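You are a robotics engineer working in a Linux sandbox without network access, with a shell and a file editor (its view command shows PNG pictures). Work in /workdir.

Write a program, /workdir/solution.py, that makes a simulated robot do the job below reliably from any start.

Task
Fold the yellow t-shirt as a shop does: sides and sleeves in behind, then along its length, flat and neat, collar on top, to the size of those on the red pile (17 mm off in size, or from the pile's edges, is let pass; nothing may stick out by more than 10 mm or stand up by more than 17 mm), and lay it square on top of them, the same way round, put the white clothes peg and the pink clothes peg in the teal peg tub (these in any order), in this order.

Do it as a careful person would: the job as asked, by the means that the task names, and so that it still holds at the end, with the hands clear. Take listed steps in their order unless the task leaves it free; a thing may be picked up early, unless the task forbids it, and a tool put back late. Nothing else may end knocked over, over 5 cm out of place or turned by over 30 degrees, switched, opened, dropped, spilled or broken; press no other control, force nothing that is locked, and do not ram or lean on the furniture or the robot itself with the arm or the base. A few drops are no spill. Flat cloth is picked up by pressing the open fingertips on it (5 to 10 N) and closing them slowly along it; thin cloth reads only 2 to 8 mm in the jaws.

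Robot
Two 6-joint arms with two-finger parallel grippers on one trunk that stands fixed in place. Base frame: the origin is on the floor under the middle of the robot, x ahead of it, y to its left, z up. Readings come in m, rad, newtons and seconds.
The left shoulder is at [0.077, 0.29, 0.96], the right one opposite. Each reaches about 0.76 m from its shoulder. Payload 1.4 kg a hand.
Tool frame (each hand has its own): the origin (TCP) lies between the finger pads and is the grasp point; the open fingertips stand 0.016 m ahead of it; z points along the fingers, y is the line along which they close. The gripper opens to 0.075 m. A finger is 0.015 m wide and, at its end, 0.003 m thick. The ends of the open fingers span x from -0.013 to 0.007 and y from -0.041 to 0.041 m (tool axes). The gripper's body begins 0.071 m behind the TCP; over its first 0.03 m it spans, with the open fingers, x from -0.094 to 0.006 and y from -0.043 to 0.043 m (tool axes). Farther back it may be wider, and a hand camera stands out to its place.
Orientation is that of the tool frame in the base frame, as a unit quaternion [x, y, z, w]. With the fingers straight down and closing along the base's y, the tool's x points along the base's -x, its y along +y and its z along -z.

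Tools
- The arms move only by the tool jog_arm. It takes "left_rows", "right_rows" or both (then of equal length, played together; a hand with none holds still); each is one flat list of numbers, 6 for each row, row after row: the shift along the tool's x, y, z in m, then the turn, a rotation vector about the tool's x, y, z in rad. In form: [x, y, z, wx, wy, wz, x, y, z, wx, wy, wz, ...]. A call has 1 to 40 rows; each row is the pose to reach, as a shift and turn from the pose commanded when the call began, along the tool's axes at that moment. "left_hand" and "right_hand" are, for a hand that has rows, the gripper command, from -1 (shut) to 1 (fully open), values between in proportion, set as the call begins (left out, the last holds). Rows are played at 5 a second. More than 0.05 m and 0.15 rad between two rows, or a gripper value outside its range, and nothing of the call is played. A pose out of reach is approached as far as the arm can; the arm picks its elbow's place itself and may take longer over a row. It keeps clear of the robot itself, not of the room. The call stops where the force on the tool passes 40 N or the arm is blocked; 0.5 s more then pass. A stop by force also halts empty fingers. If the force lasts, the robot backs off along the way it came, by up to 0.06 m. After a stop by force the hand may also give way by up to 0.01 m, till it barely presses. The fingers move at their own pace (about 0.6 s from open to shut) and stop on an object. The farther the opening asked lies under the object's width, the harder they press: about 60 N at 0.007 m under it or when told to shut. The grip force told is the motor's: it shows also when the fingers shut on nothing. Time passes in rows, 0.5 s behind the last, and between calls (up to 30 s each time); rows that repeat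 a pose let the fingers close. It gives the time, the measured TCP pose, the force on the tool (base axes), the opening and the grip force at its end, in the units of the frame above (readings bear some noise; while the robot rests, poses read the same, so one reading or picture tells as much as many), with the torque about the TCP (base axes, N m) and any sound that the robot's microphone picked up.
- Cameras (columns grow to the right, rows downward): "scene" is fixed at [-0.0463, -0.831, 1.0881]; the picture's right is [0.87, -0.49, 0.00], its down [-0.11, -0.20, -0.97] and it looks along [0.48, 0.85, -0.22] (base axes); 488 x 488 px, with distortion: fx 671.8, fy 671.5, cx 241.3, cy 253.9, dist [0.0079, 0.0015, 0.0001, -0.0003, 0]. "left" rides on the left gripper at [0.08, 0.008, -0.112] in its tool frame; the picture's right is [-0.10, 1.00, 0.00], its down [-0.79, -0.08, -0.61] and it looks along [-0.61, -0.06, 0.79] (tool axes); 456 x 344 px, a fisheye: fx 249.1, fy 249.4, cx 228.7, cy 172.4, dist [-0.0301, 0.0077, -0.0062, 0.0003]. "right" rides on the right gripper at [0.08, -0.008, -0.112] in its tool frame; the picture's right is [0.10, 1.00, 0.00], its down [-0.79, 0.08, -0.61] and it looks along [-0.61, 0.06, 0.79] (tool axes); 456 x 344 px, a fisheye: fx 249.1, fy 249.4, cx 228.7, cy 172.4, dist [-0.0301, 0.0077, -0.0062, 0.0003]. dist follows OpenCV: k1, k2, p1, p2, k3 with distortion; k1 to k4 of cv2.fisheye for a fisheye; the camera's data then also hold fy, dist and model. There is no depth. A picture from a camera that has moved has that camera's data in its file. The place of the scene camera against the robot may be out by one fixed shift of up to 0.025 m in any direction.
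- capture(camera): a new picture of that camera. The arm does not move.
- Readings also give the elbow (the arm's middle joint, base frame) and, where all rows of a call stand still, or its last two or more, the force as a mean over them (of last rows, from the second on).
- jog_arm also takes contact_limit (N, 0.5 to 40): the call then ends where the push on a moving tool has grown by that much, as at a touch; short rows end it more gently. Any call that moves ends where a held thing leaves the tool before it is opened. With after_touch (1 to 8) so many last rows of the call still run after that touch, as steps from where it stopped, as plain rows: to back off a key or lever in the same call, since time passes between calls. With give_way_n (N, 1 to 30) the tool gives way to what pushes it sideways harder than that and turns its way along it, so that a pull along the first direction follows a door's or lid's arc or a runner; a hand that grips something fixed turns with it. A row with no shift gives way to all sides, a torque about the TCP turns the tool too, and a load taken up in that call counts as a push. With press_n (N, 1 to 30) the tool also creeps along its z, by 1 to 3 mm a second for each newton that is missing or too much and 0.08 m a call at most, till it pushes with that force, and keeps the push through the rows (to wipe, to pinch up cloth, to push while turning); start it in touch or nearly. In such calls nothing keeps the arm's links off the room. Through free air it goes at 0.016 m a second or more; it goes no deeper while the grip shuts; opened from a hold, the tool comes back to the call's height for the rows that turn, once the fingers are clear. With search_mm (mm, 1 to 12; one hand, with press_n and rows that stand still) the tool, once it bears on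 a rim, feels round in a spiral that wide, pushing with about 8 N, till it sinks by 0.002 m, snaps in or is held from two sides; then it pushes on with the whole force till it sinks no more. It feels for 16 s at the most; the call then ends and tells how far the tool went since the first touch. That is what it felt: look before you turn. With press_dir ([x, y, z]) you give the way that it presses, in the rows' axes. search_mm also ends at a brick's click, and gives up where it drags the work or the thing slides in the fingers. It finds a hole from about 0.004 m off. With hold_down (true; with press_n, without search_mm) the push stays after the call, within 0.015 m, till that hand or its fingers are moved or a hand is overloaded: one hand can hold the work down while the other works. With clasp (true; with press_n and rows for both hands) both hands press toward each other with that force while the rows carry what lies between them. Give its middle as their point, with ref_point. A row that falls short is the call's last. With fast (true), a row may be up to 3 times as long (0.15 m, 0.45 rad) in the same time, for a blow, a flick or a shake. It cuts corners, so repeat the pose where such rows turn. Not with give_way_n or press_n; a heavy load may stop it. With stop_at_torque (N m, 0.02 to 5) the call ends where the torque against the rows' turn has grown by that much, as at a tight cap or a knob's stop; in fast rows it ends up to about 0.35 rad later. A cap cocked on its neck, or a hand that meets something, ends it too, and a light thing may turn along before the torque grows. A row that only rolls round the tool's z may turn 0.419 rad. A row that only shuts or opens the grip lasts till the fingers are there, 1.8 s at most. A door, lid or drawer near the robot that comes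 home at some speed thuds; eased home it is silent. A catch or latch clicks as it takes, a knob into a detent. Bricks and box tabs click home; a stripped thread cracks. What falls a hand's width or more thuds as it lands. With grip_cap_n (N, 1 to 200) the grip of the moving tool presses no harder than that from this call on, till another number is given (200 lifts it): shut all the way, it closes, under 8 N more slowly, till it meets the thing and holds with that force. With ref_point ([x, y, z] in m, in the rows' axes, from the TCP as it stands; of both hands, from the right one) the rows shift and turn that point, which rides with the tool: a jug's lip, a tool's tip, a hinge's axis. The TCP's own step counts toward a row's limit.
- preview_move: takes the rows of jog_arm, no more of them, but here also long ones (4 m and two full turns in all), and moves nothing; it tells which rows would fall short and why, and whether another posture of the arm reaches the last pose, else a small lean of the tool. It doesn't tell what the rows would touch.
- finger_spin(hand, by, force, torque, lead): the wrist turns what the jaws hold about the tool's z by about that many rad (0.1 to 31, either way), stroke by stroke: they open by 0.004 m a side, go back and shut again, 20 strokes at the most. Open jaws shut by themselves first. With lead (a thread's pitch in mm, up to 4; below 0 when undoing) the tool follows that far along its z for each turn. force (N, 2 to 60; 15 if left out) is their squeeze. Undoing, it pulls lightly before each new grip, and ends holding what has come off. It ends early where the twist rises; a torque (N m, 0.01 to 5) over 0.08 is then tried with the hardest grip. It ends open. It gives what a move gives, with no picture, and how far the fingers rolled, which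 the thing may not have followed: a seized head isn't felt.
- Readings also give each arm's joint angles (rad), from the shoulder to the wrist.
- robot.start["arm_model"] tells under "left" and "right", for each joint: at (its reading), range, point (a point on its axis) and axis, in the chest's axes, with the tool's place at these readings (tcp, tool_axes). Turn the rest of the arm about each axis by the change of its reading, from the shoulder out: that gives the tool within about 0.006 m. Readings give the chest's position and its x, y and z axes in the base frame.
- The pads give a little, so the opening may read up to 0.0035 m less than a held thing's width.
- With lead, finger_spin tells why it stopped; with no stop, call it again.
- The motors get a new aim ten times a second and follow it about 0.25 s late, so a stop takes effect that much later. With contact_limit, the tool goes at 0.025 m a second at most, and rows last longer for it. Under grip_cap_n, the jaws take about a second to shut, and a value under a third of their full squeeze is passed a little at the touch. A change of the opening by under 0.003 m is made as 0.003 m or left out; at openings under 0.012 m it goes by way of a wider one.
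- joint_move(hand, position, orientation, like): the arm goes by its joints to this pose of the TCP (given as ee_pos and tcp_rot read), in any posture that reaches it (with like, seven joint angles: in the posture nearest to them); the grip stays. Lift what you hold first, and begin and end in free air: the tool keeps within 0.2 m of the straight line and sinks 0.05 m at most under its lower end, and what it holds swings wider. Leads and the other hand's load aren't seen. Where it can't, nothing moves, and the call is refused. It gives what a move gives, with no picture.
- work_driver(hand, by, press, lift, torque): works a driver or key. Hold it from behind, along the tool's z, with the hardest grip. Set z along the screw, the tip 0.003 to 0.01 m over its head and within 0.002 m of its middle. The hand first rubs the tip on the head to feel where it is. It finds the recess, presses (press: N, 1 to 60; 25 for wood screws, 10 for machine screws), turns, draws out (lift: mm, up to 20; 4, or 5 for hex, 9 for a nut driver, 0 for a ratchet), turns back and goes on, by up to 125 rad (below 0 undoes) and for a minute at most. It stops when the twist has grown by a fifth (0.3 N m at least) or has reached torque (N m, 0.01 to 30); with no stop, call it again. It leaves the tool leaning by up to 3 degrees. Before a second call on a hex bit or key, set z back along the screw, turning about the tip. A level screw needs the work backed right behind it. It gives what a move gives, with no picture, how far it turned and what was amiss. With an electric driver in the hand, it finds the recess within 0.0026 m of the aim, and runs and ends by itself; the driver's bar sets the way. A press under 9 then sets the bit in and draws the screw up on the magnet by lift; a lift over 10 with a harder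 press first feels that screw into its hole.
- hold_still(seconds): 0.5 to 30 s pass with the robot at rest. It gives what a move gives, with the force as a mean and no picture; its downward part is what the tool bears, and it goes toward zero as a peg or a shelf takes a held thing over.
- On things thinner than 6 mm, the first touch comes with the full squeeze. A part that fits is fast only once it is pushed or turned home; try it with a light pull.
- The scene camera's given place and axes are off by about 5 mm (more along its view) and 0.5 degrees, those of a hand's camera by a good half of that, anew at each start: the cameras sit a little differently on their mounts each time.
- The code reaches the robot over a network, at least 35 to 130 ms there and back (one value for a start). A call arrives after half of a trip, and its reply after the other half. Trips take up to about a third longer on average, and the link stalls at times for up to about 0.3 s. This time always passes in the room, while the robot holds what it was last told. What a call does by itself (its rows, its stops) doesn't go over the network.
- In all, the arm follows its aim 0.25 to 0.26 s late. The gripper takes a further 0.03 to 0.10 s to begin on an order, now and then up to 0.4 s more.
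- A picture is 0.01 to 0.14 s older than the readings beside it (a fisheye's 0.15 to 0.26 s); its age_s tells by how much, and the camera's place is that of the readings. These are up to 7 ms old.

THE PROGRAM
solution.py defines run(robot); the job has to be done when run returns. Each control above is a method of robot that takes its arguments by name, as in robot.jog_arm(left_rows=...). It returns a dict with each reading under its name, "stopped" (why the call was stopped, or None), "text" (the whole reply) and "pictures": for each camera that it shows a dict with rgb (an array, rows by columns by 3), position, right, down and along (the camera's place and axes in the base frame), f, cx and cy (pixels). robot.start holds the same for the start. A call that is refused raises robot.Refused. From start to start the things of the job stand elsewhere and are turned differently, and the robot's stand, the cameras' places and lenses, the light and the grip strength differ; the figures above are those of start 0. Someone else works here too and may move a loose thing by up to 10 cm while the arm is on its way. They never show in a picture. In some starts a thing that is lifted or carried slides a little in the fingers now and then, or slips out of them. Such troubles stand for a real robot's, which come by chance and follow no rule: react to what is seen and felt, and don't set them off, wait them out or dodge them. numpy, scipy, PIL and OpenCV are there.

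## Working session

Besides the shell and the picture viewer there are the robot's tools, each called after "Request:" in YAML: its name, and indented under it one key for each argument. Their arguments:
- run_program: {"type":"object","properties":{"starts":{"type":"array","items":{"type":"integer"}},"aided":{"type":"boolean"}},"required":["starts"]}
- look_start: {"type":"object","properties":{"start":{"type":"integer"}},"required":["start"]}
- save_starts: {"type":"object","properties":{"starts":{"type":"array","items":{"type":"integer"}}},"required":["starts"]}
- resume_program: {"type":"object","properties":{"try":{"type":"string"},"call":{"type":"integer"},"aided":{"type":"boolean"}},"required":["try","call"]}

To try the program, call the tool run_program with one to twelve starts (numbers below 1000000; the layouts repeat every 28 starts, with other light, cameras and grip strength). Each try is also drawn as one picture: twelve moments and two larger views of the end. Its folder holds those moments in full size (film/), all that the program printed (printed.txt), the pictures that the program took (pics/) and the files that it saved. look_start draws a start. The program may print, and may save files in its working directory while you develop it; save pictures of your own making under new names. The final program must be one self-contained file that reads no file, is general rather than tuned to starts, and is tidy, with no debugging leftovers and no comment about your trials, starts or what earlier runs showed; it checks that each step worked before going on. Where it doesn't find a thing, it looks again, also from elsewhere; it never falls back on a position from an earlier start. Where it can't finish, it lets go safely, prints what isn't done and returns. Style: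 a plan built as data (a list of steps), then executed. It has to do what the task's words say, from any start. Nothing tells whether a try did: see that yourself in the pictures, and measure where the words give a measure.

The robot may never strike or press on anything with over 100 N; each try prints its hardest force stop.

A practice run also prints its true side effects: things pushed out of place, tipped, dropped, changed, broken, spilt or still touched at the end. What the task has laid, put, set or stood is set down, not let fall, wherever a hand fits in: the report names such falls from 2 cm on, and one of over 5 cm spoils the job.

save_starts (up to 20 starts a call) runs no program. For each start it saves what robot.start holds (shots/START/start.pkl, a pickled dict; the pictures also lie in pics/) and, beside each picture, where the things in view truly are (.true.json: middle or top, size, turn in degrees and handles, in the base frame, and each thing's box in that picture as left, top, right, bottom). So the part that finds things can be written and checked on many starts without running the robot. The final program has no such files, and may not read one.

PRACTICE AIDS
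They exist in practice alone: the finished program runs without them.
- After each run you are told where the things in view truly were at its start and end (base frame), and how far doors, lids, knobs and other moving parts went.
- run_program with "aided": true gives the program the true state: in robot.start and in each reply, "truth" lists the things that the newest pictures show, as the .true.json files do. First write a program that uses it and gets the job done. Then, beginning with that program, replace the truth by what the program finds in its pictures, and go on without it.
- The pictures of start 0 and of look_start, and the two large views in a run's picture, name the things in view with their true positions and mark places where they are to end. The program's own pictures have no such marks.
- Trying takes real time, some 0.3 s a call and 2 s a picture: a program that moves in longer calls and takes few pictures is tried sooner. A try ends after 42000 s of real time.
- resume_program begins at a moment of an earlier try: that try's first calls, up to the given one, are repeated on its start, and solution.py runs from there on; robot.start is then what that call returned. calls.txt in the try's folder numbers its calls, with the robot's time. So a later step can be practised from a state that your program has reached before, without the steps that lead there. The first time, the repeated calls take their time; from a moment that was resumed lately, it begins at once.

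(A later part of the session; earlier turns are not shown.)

View /workdir/pics/tmp.png

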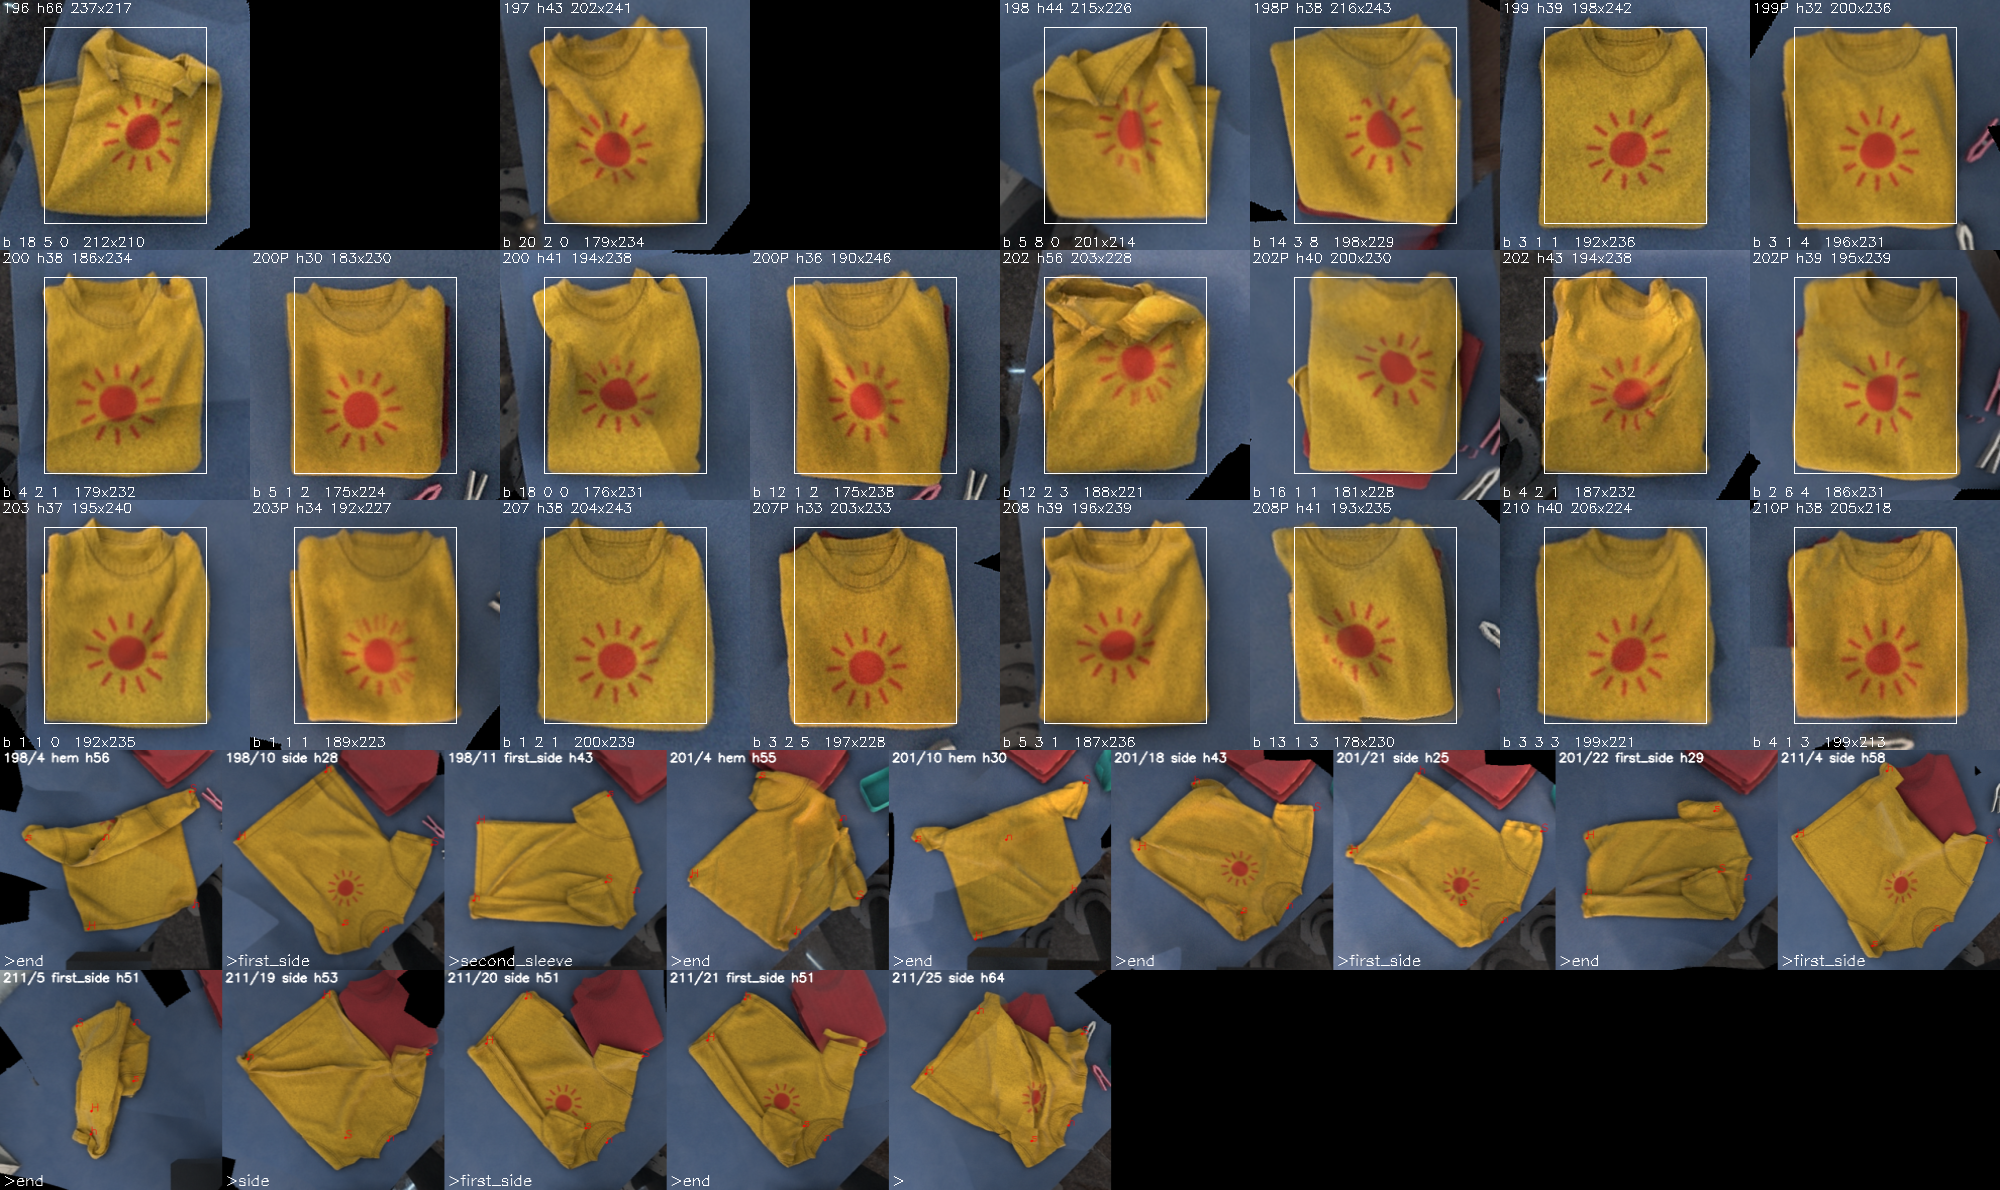

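```bash
cd /workdir && wc -l src/*.py && cat src/j_spread.py
```

```text
   228 src/a_geometry.py
   141 src/b_camera.py
   195 src/c_motion.py
   186 src/d_survey.py
   204 src/e_planner.py
   133 src/f_shapes.py
   123 src/g_scene.py
   123 src/h_hands.py
   129 src/i_sight.py
   213 src/j_spread.py
   137 src/k_fold.py
   184 src/l_stack.py
   117 src/m_pegs.py
    57 src/y_plan.py
  2170 total
# ---------------------------------------------------------------- spreading the shirt

ALONG, OVERRUN, MOST_LAYS = np.pi / 2, 0.035, 24


class Lay:
    """A way to hang the shirt up and draw it out over the table, along the x of a frame.

    In that frame, `held` tells what each hand holds and `cloth` what the shirt covers in the end. The steps that follow
    need `pinches` (hand, place, closing, twist), `reaches` (hand, place) and `room` (places). The hands end at `height`.
    """

    def __init__(self, held, cloth, height, pinches, reaches=(), room=()):
        self.hands = {side: np.subtract(place, (OVERRUN, 0.0)) for side, place in held.items()}
        self.pinches, self.reaches, self.room, self.touchdown = pinches, reaches, room, np.subtract(min(cloth), (0.08, 0.0))
        self.height, self.rim = height, Line(cloth + cloth[:1], 0.045)
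        self.cloth = np.r_[cloth, self.rim.points, [np.mean(cloth, 0)]]
        self.depth = np.mean([place[0] for place in held.values()]) - min(cloth)[0]
        self.travel = np.array([self.depth + 0.05, 0.0])

    def frames(self, scene, arms):
        """The best places on the table for it, best first. Where room is short, the cloth may touch the pile."""
        spots, pile = scene.spots(0.0125, np.arange(0, 2 * np.pi, 0.08)), scene.things["pile"]
        cost = np.zeros(len(spots.turn))
        for place in self.cloth:
            cost = np.maximum(cost, worry(scene.room(spots(place), "pile") - 0.025, 0.008))
            spots, cost = spots[cost < 12], cost[cost < 12]
        cost += 5 * np.sqrt(worry(np.min([pile.gap(spots(place)) for place in self.cloth], 0) - 0.02, 0.008))
        cost += np.minimum(worry(scene.room(spots(self.touchdown))), 10)
        cost += worry(np.min([scene.things["tub"].gap(spots(place)) for place in (*self.cloth, self.touchdown)], 0) - 0.06)
        cost += sum(worry(scene.room(spots(place)), 0.01) for place in self.room)
        for side, place in self.reaches:
            cost += worry(arms[side].spare_reach(spots(place), 0.03) - 0.03, 0.04) + worry(TRUNK[0].gap(spots(place)) - 0.08)
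        for side, end in self.hands.items():
            cost += worry(arms[side].spare_reach(spots(end), 0.0) - 0.03, 0.01) + worry(scene.gap(spots(end)) - 0.05, 0.012)
            cost += worry(arms[side].spare_reach(spots(end - self.travel), self.depth) - 0.02)
            wrist = spots(end) + 0.12 * unit(arms[side].base[:2] - spots(end))
            cost += worry(scene.gap(wrist)) * np.clip((arms[side].distance(spots(end)) - 0.55) / 0.2, 0, 1)
            for place in (spots(end), spots(end - self.travel)):
                cost += worry(TRUNK[0].gap(place) - 0.07) + worry(scene.things["others"].gap(place) - 0.06)
        for side, place, closing, twist in self.pinches:
            cost += worry(arms[side].spare_pinch(spots(place), spots.turn + closing, twist) - 0.01, 0.012)
            cost += worry(scene.gap(spots(place)) - 0.045, 0.012)
        if len(self.hands) == 2:
            gap = spots(self.hands["left"]) - spots(self.hands["right"])
            cost += worry(gap[:, 1] - 0.1)
        for _ in range(5 if len(cost) else 0):
            frame = spots[cost.argmin()]
            cost[(norm(spots.origin - frame.origin) < 0.03) & (abs(wrap(spots.turn - frame.turn)) < 0.13)] = np.inf
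            yield frame

    def ways(self, grips, frame, level):
        taken = np.array([grip.place for grip in grips.values()])
        ends = np.array([frame(self.hands[arm.side]) for arm in grips])
        starts = ends - self.travel @ frame.axes
        for i, arm in enumerate(grips):
            starts += arm.within_reach(starts[i], self.depth + 0.03) - starts[i]
        turn = wrap(angle_of(ends[0] - ends[-1]) - angle_of(taken[0] - taken[-1]))
        twist, stations = 0.4 if len(grips) == 2 else 9.0, {}
        for (arm, grip), start, end in zip(grips.items(), starts, ends):
            offsets = grip.place - taken.mean(0), rot_z(-turn)[:2, :2] @ (start - starts.mean(0))
            rows = [station(grip.place, level + height, grip.closing, grip.twist) for height in (-0.003, 0.05)]
            for share, height in ((0.25, 0.65 * self.depth), (0.6, self.depth + 0.03), (1.0, self.depth + 0.03)):
                place = (1 - share) * taken.mean(0) + share * starts.mean(0)
                place += rot_z(share * turn)[:2, :2] @ ((1 - share) * offsets[0] + share * offsets[1])
                rows.append(station(place, height, grip.closing + share * turn, twist))
            stations[arm] = rows + [station(place, height, grip.closing + turn, twist) for place, height in
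                                    ((start + 0.04 * frame.across, self.depth - 0.025), (end - 0.11 * frame.across, 0.065),
                                     (end - 0.04 * frame.across, 0.016 + self.height), (end, self.height))]
        return ways_through(stations, np.array([25, 48, 48, 48, 35, 40, 22, 11]) / 1000)


def one_hand_lay(side, toward="right"):
    cloth = [(0.0, 0.0), (-0.15, 0.04), (-0.3, 0.08), (-0.45, 0.08), (-0.51, 0.0), (-0.45, -0.08), (-0.3, -0.08),
             (-0.15, -0.04)]
    other = "left" if toward == "right" else "right"
    return Lay({side: (0.02, 0.0)}, cloth, 0.015,
               [(toward, (-0.02, 0.0), 0.0, 1.0)] + [(other, (-0.47, y), 0.0, 0.7) for y in (-0.06, 0.06)])


def heap_lay(side):
    cloth = [(0.05, -0.1), (0.05, 0.1), (-0.3, 0.13), (-0.3, -0.13)]
    return Lay({side: (0.02, 0.0)}, cloth, 0.015, [("left", (-0.3, 0.0), 0.0, 1.0)])


def diagonal_lay(span):
    cloth = [(0.0, 0.0), (-0.13, 0.02), (-0.22, 0.07), (-0.28, 0.15), (-0.3, 0.25), (-0.295, 0.38), (0.0, span)]
    return Lay({"right": (0.02, 0.0), "left": (0.02, span)}, cloth, 0.035,
               [("right", (-0.28, 0.23), 0.0, 0.7), ("right", (-0.14, 0.03), 1.0, 0.7), ("left", (0.0, span), 0.0, 2.0),
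                ("left", (-0.29, 0.37), 0.0, 2.0)])


def hem_lay(span):
    cloth = [(0.0, HALF_BODY), (-0.31, 0.2), (-0.43, 0.07), (-0.43, -0.07), (-0.31, -0.2), (0.0, -HALF_BODY)]
    return Lay({"right": (0.02, span / 2), "left": (0.02, -span / 2)}, cloth, 0.012,
               [("right", (-0.37, 0.13), 0.0, 0.4), ("left", (-0.02, 0.14), 0.8, 0.8)])


def side_lay(shoulder, hem, edge, *needs):
    cloth = [(edge, 0.4), (0.05, 0.437), (-0.125, 0.437), (-0.24, 0.311), (-0.159, 0.0), (edge, 0.0)]
    return Lay({"right": shoulder, "left": hem}, cloth, 0.012, *needs)


FOLD_LINE, HEM_FLAP = 0.114, 0.037
BEFORE_FOLDING = [("right", (-FOLD_LINE, 0.39), ALONG, 0.4), ("left", (HEM_FLAP - HALF_BODY, 0.02), ALONG, 0.4)]


def folding_lay(span):
    return side_lay((0.112, span + 0.016), (0.102, 0.016), 0.095,
                    [("left", (-0.226, 0.313), 0.6, 0.5), ("left", (-0.147, 0.014), 0.0, 0.9),
                     ("right", (0.08, 0.4), 0.9, 0.4)], [("right", (0.08, y)) for y in (0.14, 0.62)],
                    [(0.11, 0.42), *((-0.11, y) for y in (0.1, 0.2, 0.3, 0.4)), (-0.16, 0.48)])


def taut(hem, shoulder):
    """How far apart the hands keep these grips so that the cloth between them hangs smooth."""
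    return max(norm(shoulder.place - hem.place), 0.35) + 0.02


class Spreader:
    """Hangs the shirt up and lays it out, again and again, till it lies flat and face up."""

    def __init__(self, rig, scene, hands, eyes, pegs):
        self.rig, self.scene, self.hands, self.eyes, self.pegs = rig, scene, hands, eyes, pegs
        self.done, self.missed, self.laid, self.strip = [None], [], None, None

    def hang(self, grips, lay):
        """Does one lay; False if the arms cannot reach, or have missed the cloth there twice."""
        spot = np.mean([grip.place for grip in grips.values()], 0)
        if sum(norm(spot - missed) < 0.025 for missed in self.missed) > 1:
            return False
        grips = {arm: grip.suited_to(arm) for arm, grip in grips.items()}
        level = self.scene.level([grip.place - out * heading(grip.closing) for grip in grips.values()
                                  for out in (0.0, PINCH.opening)])
        if level is None or min(arm.spare_pinch(grip.place, 0.0, 2.0) for arm, grip in grips.items()) < -0.05:
            return False
        for frame in lay.frames(self.scene, {arm.side: arm for arm in self.rig.arms}):
            course = self.hands.plan([lay.ways(grips, frame, level)])
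            if course:
                if not self.hands.take(course):
                    self.missed.append(spot)
                    raise Miss("the fingers did not get hold of the shirt")
                self.laid, self.missed = frame if self.hands.follow(course) else None, []
                self.hands.set_down(course)
                self.scene.shirt = frame(lay.rim.widened(0.04))
                return True
        return False

    def side_move(self, hem, shoulder):
        lay = side_lay((0.125, taut(hem, shoulder) + 0.016), (0.13, 0.016), 0.145, BEFORE_FOLDING)
        return "side", {self.rig.right: shoulder, self.rig.left: hem}, lay

    def side_moves(self, sight, frame, hems):
        """Ways to take a side by its hem and its shoulder. Taking the side x < 0 turns the shirt over."""
        last, open_side = self.done[-1], sight.open_side()
        sides = (-1,) if last == "side" else (1, -1) if sight.face_up(frame) else (-1, 1)
        if open_side and sides[0] == -1:
            yield self.side_move(*sight.line_grips(open_side, (0.122, 0.122)))
        for (x, y), side in itertools.product(((0.13, 0.398), (0.165, 0.378), (0.105, 0.41)), sides):
            if hems[side] and (sight.shows_shoulder(frame, side) or last == "hem"):
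                yield self.side_move(hems[side], sight.grip_near(frame(side * x, y), 0.4))
        if self.strip:
            yield self.side_move(sight.grip_near(self.strip(-0.13, -0.04), 0.8), sight.grip_near(self.strip(-0.085, 0.42), 0.4))

    def middle_moves(self, sight):
        for arm, share in itertools.product(self.rig.by_distance(sight.outline.centre), (0.0, 0.4, 0.65, 0.8, 0.95)):
            place = (1 - share) * sight.outline.centre + share * sight.grip_near(arm.base[:2], 0.0).place
            closing = arm.bearing(place) + ALONG
            yield "middle", {arm: Grip(place + PINCH.scoop * heading(closing), closing, 0.6)}, heap_lay(arm.side)

    def moves(self, sight):
        """What could be done after the last lays, the most promising first: its name, the grips and the lay."""
        if self.scene.things["pile"].gap(sight.outline.centre) < 0:
            yield from self.middle_moves(sight)
        (left, right), last, frame = self.rig.arms, self.done[-1], sight.pose()
        known = sight.outline.area > 0.078 and sight.shows(WHOLE_SHIRT, frame) > 0.3
        hems = {side: sight.hem_grip(frame, side) if known else None for side in (1, -1)}
        if last != "twist" and not set(self.done[-6:]) <= {"side", "fold"}:
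            yield from self.side_moves(sight, frame, hems)
        if all(hems.values()) and last != "hem" and sight.shows(CORNERS[1] + CORNERS[-1], frame) > 0.55:
            corners = sorted(hems.values(), key=lambda grip: grip.place @ (0.5, 1.0))
            yield "hem", dict(zip((right, left), corners)), hem_lay(norm(corners[0].place - corners[1].place) + 0.01)
        lowest = sight.grip_far_from(sight.outline.centre if self.laid is None else
                                     self.laid.origin if last in ("end", "middle") else self.laid(2.0, 0.2))
        ends = sorted([lowest, sight.grip_far_from(lowest.place)], key=lambda grip: grip.place[1])
        span = norm(ends[0].place - ends[1].place)
        if last == "end" and span > 0.37:
            yield "ends", {right: ends[0], left: ends[1]}, diagonal_lay(span + 0.02)
        hem_first = sight.is_hem_corner(lowest.place) != (self.done.count("ends") % 4 == 3)
        for arm in self.rig.arms:
            yield "end", {arm: lowest}, one_hand_lay(arm.side, "left" if hem_first else "right")
        for arm in self.rig.arms:
            yield "end", {arm: sight.grip_near(arm.base[:2] + (0.35, 0.0), 1.0)}, one_hand_lay(arm.side)
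        yield from self.middle_moves(sight)

    def spread(self):
        for _ in range(MOST_LAYS):
            sight = self.eyes.look()
            self.pegs.clear_away(*self.pegs.strays(sight))
            open_side = self.done[-1] == "side" and sight.open_side()
            if open_side and sight.face_up(open_side[1]):
                self.done.append("fold")
                return
            try:
                self.done.append(next(name for name, grips, lay in self.moves(sight) if self.hang(grips, lay)))
            except StopIteration:
                raise Trouble("the shirt is out of reach") from None
            except Miss:
                continue
            self.strip = None
        raise Trouble("the shirt could not be spread out")
```

```bash
cd /workdir && cat src/h_hands.py
```

```text
# ---------------------------------------------------------------- taking hold and letting go

HOLDS_CLOTH = 0.0008
PINCH = Grasp(0.036, 7.0, HOLDS_CLOTH, 0.018, scoop=0.018, berth=0.028)


def worry(margin, scale=0.02):
    """A cost that is 1 with no margin left and fades as the margin grows."""
    return np.logaddexp(0, -margin / scale)**2 / np.log(2)**2


def station(place, height, closing, twist, lean=0.0, tilt=0.8):
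    return (*place, height, closing, twist, lean, tilt)


def ways_through(stations, step):
    """Ways through stations (x, y, height, closing, twist, lean, tilt); all hands pass their n-th station together."""
    stations = {arm: np.array(rows, float) for arm, rows in stations.items()}
    lengths = np.max([norm(np.diff(rows * [1, 1, 1, 0.06, 0, 0.08, 0], axis=0)) for rows in stations.values()], 0)
    along = np.r_[0, np.cumsum((lengths + 1e-6) / step)]
    marks = np.linspace(0, along[-1], int(np.ceil(along[-1])) + 1)
    ways = {}
    for arm, rows in stations.items():
        x, y, height, closing, twist, lean, tilt = (np.interp(marks, along, column) for column in rows.T)
        ways[arm] = Way(np.c_[x, y, TABLE + height], closing, twist, lean, tilt)
    return ways


class Hands:
    """Pinches, carries and lets go."""

    def __init__(self, rig, scene):
        self.rig, self.scene = rig, scene

    def plan(self, options, grasp=PINCH, but=None):
        """The course for the first of these sets of ways that the arms can follow, or None."""
        self.rig.rest(*self.rig.arms)
        for ways in options:
            course = Course(ways, self.scene.blocks(but), grasp)
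            if course.sound and (but or self.clears_pegs(course)) and self.rig.allows(course.tracks):
                return course
        return None

    def clears_pegs(self, course):
        spread = 0.0 if course.grasp.slide else course.grasp.opening / 2
        return all(min(peg.gap(way.places).min(), peg.gap(way.places[TOUCH_ROW]) - spread) > 0.012
                   for name, peg in self.scene.things.items() if name in PEGS for way in course.ways)

    def take(self, course):
        """Sets the open fingertips down, presses and shuts them; True if each hand then holds enough."""
        rig, arms, grasp = self.rig, course.arms, course.grasp
        self.scene.shirt_views = []
        slide = np.linspace(TOUCH_ROW, OPEN_ROW, 1 + round(grasp.slide / 0.008))
        descent = np.r_[TRANSIT_ROWS + 1:OPEN_ROW, TOUCH_ROW, slide]
        pushes = grasp.force * np.r_[np.zeros(len(HOVER_HEIGHTS)), 0.4, np.ones(len(slide))]
        press = 0.0 if grasp.slide else grasp.force
        if (rig.play(course.part(np.r_[:TRANSIT_ROWS + 1]), dict.fromkeys(arms, grasp.opening))
                and rig.play(course.part(descent), push=pushes)
                and rig.play(course.part([OPEN_ROW + 0.5]), dict.fromkeys(arms, grasp.opening / 2), press)
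                and rig.play(course.part([HOLD_ROW] * 2), dict.fromkeys(arms, 0.0), press)
                and min(arm.width for arm in arms) >= grasp.least):
            for arm in arms:
                arm.holding = True
            return True
        self.let_go(arms, grasp.opening, grasp.slide)
        return False

    def advance(self, course, row):
        """Plays the course forward or backward to this row; False if the robot broke off."""
        rows = np.linspace(course.row, row, abs(row - course.row) + 1).round().astype(int)
        arrived = len(rows) == 1 or self.rig.play(course.part(rows[1:]))
        off = sum(norm(track - arm.read) for arm, track in course.part(rows).items())
        course.row = row if arrived else rows[off.argmin()]
        return arrived

    def follow(self, course, row=-1):
        """Goes on along the course as long as all hands hold; True if they still do at this row."""
        for _ in range(3):
            arrived = self.advance(course, row % course.length)
            if min(arm.width for arm in course.arms) < HOLDS_CLOTH:
                break
            if arrived:
                return True
        return False

    def set_down(self, course):
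        """Takes whatever is still held to the end of the course, and lets go there."""
        any(self.advance(course, course.length - 1) for _ in range(3))
        self.let_go(course.arms, course.grasp.release, course.grasp.slide)

    def let_go(self, arms, opening, slide=0.0):
        """Opens the fingers and draws them out: level by `slide`, along themselves, up and apart."""
        ways = {}
        for arm in arms:
            arm.holding, (p, tool) = False, arm.aimed_pose()
            level = p - np.outer(np.r_[0, 0, 0.015:slide:0.015], unit(tool[:, 2] * [1, 1, 0]))
            away = level[-1] - np.outer([0.006, 0.02, 0.04, 0.05, 0.05], tool[:, 2]) * (0.4 if slide else 1.0)
            away += np.c_[np.zeros(5), np.multiply([0, 0, 0, 0.02, 0.06], arm.sign * (len(arms) - 1)),
                          [0, 0.002, 0.015, 0.05, 0.07]]
            ways[arm] = Way.like(np.r_[level, away], tool, np.r_[[0.001] * len(level), 0.002, 0.003, 0.005, 0.01, 0.015])
        self.rig.play(Course(ways, self.scene.blocks(*PEGS)).tracks, dict.fromkeys(arms, opening))
        for arm in arms:
            if not arm.in_step:
                self.rig.recover(arm)
        self.rig.grip(dict.fromkeys(arms, 0.0), 2)
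        for arm in [arm for arm in arms if arm.width > HOLDS_CLOTH]:
            self.shake_off(arm)

    def shake_off(self, arm):
        """Shakes the open fingers, ever higher up, till neither their width nor the camera tells of cloth on them."""
        self.rig.rest(arm.partner)
        place = arm.aimed_pose()[0][:2]
        for height in (0.15, 0.22, 0.3, 0.3, 0.3):
            place = arm.within_reach(place, height + 0.15)
            q = np.clip(arm.joints_for(above(place, height), tool_frame(arm.bearing(place), 0.5)), JOINT_LOW, JOINT_HIGH)
            self.rig.swing({arm: q}, {arm: JAW_OPEN})
            self.rig.play({arm: q + np.outer([1, 1, -1, -1] * 3 + [0], (0.0, 0.06, 0.0, 0.0, 0.12, 0.15))})
            view = self.rig.view_from(arm, np.maximum(q - (0, 0, 0, 1.0, 0, 0), JOINT_LOW))
            if arm.width < HOLDS_CLOTH and Colours(view.image()).shirt[AT_FINGERTIPS].mean() < 0.03:
                return
        raise Trouble("the shirt clings to the fingers")
```

```bash
cd /workdir && cat src/i_sight.py src/k_fold.py
```

```text
# ---------------------------------------------------------------- seeing the shirt

FLANKS = {side: SLOPES[side] + SLEEVES[side] + SIDES[side] for side in (1, -1)}
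CORNERS = {side: SIDES[side] + HEMS[side] for side in (1, -1)}
RIGHT_ANGLE = Line([(-0.15, 0.0), (0.0, 0.0), (0.0, 0.15)])
OPEN_SHOULDER = COLLAR + SLOPES[-1]
OPEN_HALF = COLLAR + FLANKS[-1] + HEMS[-1]
WHOLE_SHIRT = BODY + SLEEVES[1] + SLEEVES[-1]
PINCH_DEPTH = 0.027


class Grip:
    """Where the inner finger stands on the cloth, the direction in which the outer one closes, and its leeway."""

    def __init__(self, place, closing, twist):
        self.place, self.closing, self.twist = place, closing, twist

    def suited_to(self, arm):
        """The grip crossing the rim as obliquely as this arm needs to reach it."""
        swivel = min(np.linspace(-0.9, 0.9, 13), key=lambda turn: abs(turn) - 40 * min(
            arm.spare_pinch(self.place, self.closing + turn, self.twist) + 0.01, 0))
        inward = PINCH_DEPTH * heading(self.closing)
        return Grip(self.place + (np.cos(swivel) - 1) * inward + np.sin(swivel) / 2 * left_of(inward),
                    self.closing + swivel, self.twist)


class Sight:
    """The shirt from above: its outline, where the print on its chest shows, and what is `seen` at all."""

    def __init__(self, outline, colours, seen):
        self.outline, self.seen = outline, seen
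        inside = ndimage.binary_erosion(outline.mask, iterations=4)
        self.print = outline.grid.all_places()[ndimage.binary_opening(colours.print & inside)]
        near = seen & (ndimage.distance_transform_edt(outline.mask == 0) * outline.grid.cell < 0.05)
        self.pegs = {name: outline.grid.all_places()[ndimage.binary_opening(colours.things[name] & near)] for name in PEGS}

    def face_up(self, frame):
        return (norm(self.print - frame(0.0, 0.283)) < 0.08).sum() * self.outline.grid.cell**2 > 1.5e-4

    def pose(self):
        """The frame in which the flat shirt explains most of the outline."""
        patterns = (BODY, *FLANKS.values(), CORNERS[1] + CORNERS[-1])
        frames = [frame for pattern in patterns for frame in self.outline.find(pattern, 5)]
        return max(frames, key=lambda frame: self.shows(WHOLE_SHIRT, frame))

    def shows(self, pattern, frame):
        return self.outline.agreement(pattern, frame, 0.008)

    def edge_grip(self, index, twist, depth=PINCH_DEPTH):
        """A grip across the rim at one of its points."""
        points = self.outline.points
        along = points[(index + 7) % len(points)] - points[index - 7]
        inward = left_of(unit(along))
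        return Grip(points[index] + depth * inward, angle_of(inward), twist)

    def grip_near(self, place, twist):
        return self.edge_grip(norm(self.outline.points - place).argmin(), twist)

    def hem_grip(self, frame, side):
        """A grip at this corner of the hem; None if the rim has no corner thereabouts."""
        points = frame.local(self.outline.points) * [side, 1]
        off = norm(points - (HALF_BODY, 0.0))
        index = np.where(off < 0.16, points @ (0.7, -1.0), -np.inf).argmax()
        return self.edge_grip(index, 0.8) if off[index] < 0.12 else None

    def open_side(self):
        """The frames that go with the hem's corner and with the shoulder on the side x < 0; None unless both show."""
        yokes = [self.outline.refine(OPEN_SHOULDER, frame, 0.008)
                 for pattern in (OPEN_SHOULDER + SLEEVES[-1], OPEN_HALF) for frame in self.outline.find(pattern, 5)]
        yoke = max(yokes, key=lambda frame: self.shows(OPEN_SHOULDER, frame) + 2 * self.shows(WHOLE_SHIRT, frame))
        for hem in self.outline.find(CORNERS[-1], 16):
            if (min(self.shows(CORNERS[-1], hem), self.shows(OPEN_SHOULDER, yoke)) > 0.72
                    and abs(wrap(hem.turn - yoke.turn)) < 0.6 and norm(hem(-0.11, 0.25) - yoke(-0.11, 0.25)) < 0.05):
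                return hem, yoke
        return None

    def line_grips(self, frames, lines):
        """Grips at the hem and at the shoulder of the open side, so far from the shirt's middle."""
        for frame, line, sign in zip(frames, lines, (1, -1)):
            points = frame.local(self.outline.points)
            edge = (sign * points[abs(points[:, 0] + line) < 0.003, 1]).min()
            yield Grip(frame(-line, sign * (edge + PINCH_DEPTH)), frame.turn + sign * np.pi / 2, 0.3)

    def is_hem_corner(self, place):
        return any(self.shows(RIGHT_ANGLE, frame) > 0.88 and norm(frame.origin - place) < 0.06
                   for frame in self.outline.find(RIGHT_ANGLE))

    def shows_shoulder(self, frame, side):
        return norm(self.outline.points - frame(side * 0.13, 0.398)).min() < 0.035

    def grip_far_from(self, place):
        return self.edge_grip(norm(self.outline.points - place).argmax(), 0.7, 0.03)


class Eyes:
    """Looks for the shirt where it is expected, and farther afield till all of it is seen; views serve till a grasp."""

    def __init__(self, rig, scene):
        self.rig, self.scene = rig, scene

    def sight(self, views, centre, height):
        grid = Grid(centre, 0.45, 0.0015)
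        image, seen = top_view(views, grid, height)
        colours, on_table = Colours(image), self.scene.on_table(grid.all_places())
        mask = ndimage.binary_opening((colours.shirt | colours.print) & seen & on_table, iterations=2)
        return Sight(Outline(mask, grid), colours, seen) if mask.sum() * grid.cell**2 > 0.004 else None

    def look(self, height=0.005):
        centre, views = self.scene.shirt.mean(0), self.scene.shirt_views
        places = np.vstack([centre + (self.scene.shirt[k::1 + k] - centre) * share
                            for k, share in enumerate((1.0, 0.75, 0.5, 0.25))])
        for turn in range(5):
            size = norm(places - places.mean(0)).max()
            if turn or not views:
                views += self.rig.look_at(self.rig.by_distance(places.mean(0))[0], places, 1 + min(int(size / 0.11), 3))
            sight = self.sight(views, centre, height)
            if sight is None:
                places = self.scene.spots(0.07, [0.0]).origin
                continue
            outline, grid = sight.outline, sight.outline.grid
            whole = np.r_[outline.points, grid.all_places()[::10, ::10][outline.mask[::10, ::10] > 0]]
            cut = whole[~grid.sample(ndimage.binary_erosion(sight.seen, iterations=5), whole)]
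            if not len(cut):
                self.scene.shirt = outline.widened(0.03)[::10]
                return sight
            places, centre = disc(cut[len(cut) // 2], 0.1), outline.centre
        raise Trouble("the yellow shirt is not to be seen")


# ---------------------------------------------------------------- folding

STRIP_WIDTH, HEM_WIDTH = 0.17, 0.154
LANDING, DRIFT = {1: 0.31, -1: 0.297}, 0.013
SLEEVE_ROOT, SLEEVE_SLANT = np.array([-0.085, 0.413]), -0.7
CORNER_PINCH = Grasp(0.052, 7.0, 0.0014, 0.028, scoop=0.026, berth=0.024)
STRIP_AREA = list(itertools.product(np.linspace(-0.14, 0.13, 6), np.linspace(-0.03, 0.47, 10)))


class Strip:
    """The shirt with its sides `folded` in: its frame, at the middle of the hem, and its width along its length."""

    def __init__(self, outline, frame, folded):
        for _ in range(2):
            x, y = frame.local(outline.points).T
            facing = (outline.normals @ frame.axes.T)[:, 0] * (abs(y - 0.2) < 0.18)
            slant, middle = np.mean([np.polyfit(y[side * facing > 0.7], x[side * facing > 0.7] - side * STRIP_WIDTH / 2, 1)
                                     for side in folded], 0)
            frame = Frame(frame(middle, np.median(y[(abs(x - middle) < 0.07) & (y < 0.2)])), frame.turn - slant)
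        self.frame, self.points = frame, frame.local(outline.points)
        x, y = self.points.T
        self.length = y.max()
        self.sides = np.array([[pick(x[abs(y - share * self.length) < 0.015]) for pick in (min, max)]
                               for share in np.linspace(0.08, 0.85, 6)])
        self.widths = np.diff(self.sides)[:, 0]
        self.collar = frame.local(outline.find(COLLAR)[0](HALF_COLLAR[-1]))

    def farthest(self, *outward):
        return self.points[(self.points @ outward).argmax()]


class Folder:
    """Folds the spread shirt."""

    def __init__(self, rig, scene, hands, eyes, spreader):
        self.rig, self.scene, self.hands, self.eyes, self.spreader = rig, scene, hands, eyes, spreader
        self.frame = self.packet = None

    def take(self, options, grasp):
        """Takes hold of the cloth for the first of the ways that can be followed."""
        course = self.hands.plan(options, grasp)
        if course is None:
            raise Trouble("the shirt is out of reach")
        if not self.hands.take(course):
            raise Miss("the fingers did not get hold of the shirt")
        return course

    def move(self, options, grasp=PINCH):
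        course = self.take(options, grasp)
        held = self.hands.follow(course)
        self.hands.set_down(course)
        if not held:
            raise Trouble("the shirt slipped out of the fingers")
        return course

    def strip(self, *folded):
        strip = Strip(self.eyes.look(0.008).outline, self.frame, folded)
        self.frame = self.spreader.strip = strip.frame
        return strip

    def give_up_twisted(self):
        self.spreader.done.append("twist")
        raise Trouble("the shirt lies twisted")

    def fold_first_side(self):
        """Hangs the shirt by the line of the fold and lays it face down, the side on top."""
        sight = self.eyes.look()
        open_side = sight.open_side()
        grips = open_side and dict(zip(self.rig.arms, sight.line_grips(open_side, (HALF_BODY - HEM_FLAP, FOLD_LINE))))
        if grips and norm(grips[self.rig.left].place - grips[self.rig.right].place) < 0.335:
            self.give_up_twisted()
        if not grips or not self.spreader.hang(grips, folding_lay(taut(*grips.values()))):
            raise Trouble("the line of the first fold is out of reach")
        sight = self.eyes.look()
        self.frame = sight.outline.find(OPEN_HALF)[0]
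        if sight.shows(OPEN_HALF, self.frame) < 0.65 or sight.face_up(self.frame):
            self.give_up_twisted()
        strip = self.strip(1)
        askew = max(abs(strip.collar[0]), abs(strip.sides[:3] - (-HALF_BODY, STRIP_WIDTH / 2)).max())
        if askew > 0.02 or strip.farthest(-1.0, 0.1)[0] > -0.213:
            raise Trouble("the first side is not folded neatly")

    def turn_in(self, held, goal, closing, rise):
        """Turns the held point over the second fold, on a low arc."""
        frame = self.frame
        arc = ((0, -0.003, 0.8), (0.03, 0.015, 0.8), (0.3, rise, 0.6), (0.7, rise, 0.3), (1, 0.005 + 0.3 * rise, 0.15))
        stations = [station(frame(held + (goal - held) * share), height, frame.turn + closing * (1 - 2 * share), 0.3,
                            -share, tilt) for share, height, tilt in arc]
        self.move(ways_through({arm: stations}, 0.02) for arm in self.rig.arms)

    def fold_second_side(self):
        held = self.strip(1).farthest(-1.0, -1.0) + (0.024, 0.012)
        self.turn_in(held, (STRIP_WIDTH - 2 * HEM_WIDTH - held[0], held[1] + 0.006), 0.0, 0.035)

    def fold_second_sleeve(self):
        """The hem has drawn the sleeve inward; laid at its own slant, it draws that pleat out again."""
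        tip = self.strip(1).farthest(-1.0, 0.1)
        goal = SLEEVE_ROOT + norm(tip - SLEEVE_ROOT) * heading(SLEEVE_SLANT)
        self.turn_in(tip + (PINCH_DEPTH, 0.0), goal - (PINCH_DEPTH, 0.0), 0.6, 0.07)
        self.scene.shirt = self.frame(STRIP_AREA)
        if abs(self.strip(-1, 1).widths - STRIP_WIDTH).max() > 0.028:
            raise Trouble("the second side is not folded neatly")

    @staticmethod
    def collar_ways(strip, near, far, tow):
        frame, stations = strip.frame, {}
        for arm, side in zip((far, near), (-1, 1)):
            x, top = strip.farthest(0.85 * side, 0.5) + 0.03 * heading(-ALONG - 0.7 * side)
            end = tow + LANDING[side] - top
            arc = ((top, -0.003, 1, 0, 0.8), (top + 0.015, 0.02, 1, 0, 0.8), (top + tow - 0.01, 0.07, 1, 0, 0.8),
                   (top + tow - 0.04, 0.09, 0.6, 0, 0.8), (tow + 0.235, 0.09, -0.4, -0.3, 0.8),
                   (end + 0.07, 0.07, -1, -0.7, 0.5), (end, 0.024, -1, -1.0, 0.25))
            stations[arm] = [station(frame(x + DRIFT * max(-askew, 0), y), height, frame.turn - ALONG - 0.7 * side * askew,
                                     0.25, lean, tilt) for y, height, askew, lean, tilt in arc]
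        return ways_through(stations, np.array([20, 22, 20, 25, 25, 18]) / 1000)

    def fold_length(self):
        """Draws the strip straight by its shoulders and turns them over onto the hem."""
        strip, frame = self.strip(-1, 1), self.frame
        options = (self.collar_ways(strip, near, near.partner, tow) for near in self.rig.arms[::-1]
                   for tow in np.arange(0.11, 0.38, 0.02) if near.spare_reach(frame(0.08, tow - 0.04), 0.03) > 0.03)
        course = self.move(options, CORNER_PINCH)
        self.spreader.strip = None
        shoulders = np.mean([way.places[-1, :2] for way in course.ways], 0)
        self.measure(Frame(shoulders + 0.06 * frame.up, frame.turn + np.pi), 0.0)

    def measure(self, expected, height):
        self.scene.shirt = disc(expected.origin, 0.19)
        sight = self.eyes.look(height + 0.015)
        packet = self.packet = Packet(sight.outline, expected.turn)
        if abs(packet.size - FOLDED).max() > 0.025 or packet.bulge > 0.02:
            raise Trouble("the folded shirt is not of the pile's size")
        if (norm(sight.print - packet.frame(0.0, -0.035)) < 0.045).sum() * sight.outline.grid.cell**2 < 6e-4:
            raise Trouble("the front of the folded shirt does not lie on top")
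        return packet
```

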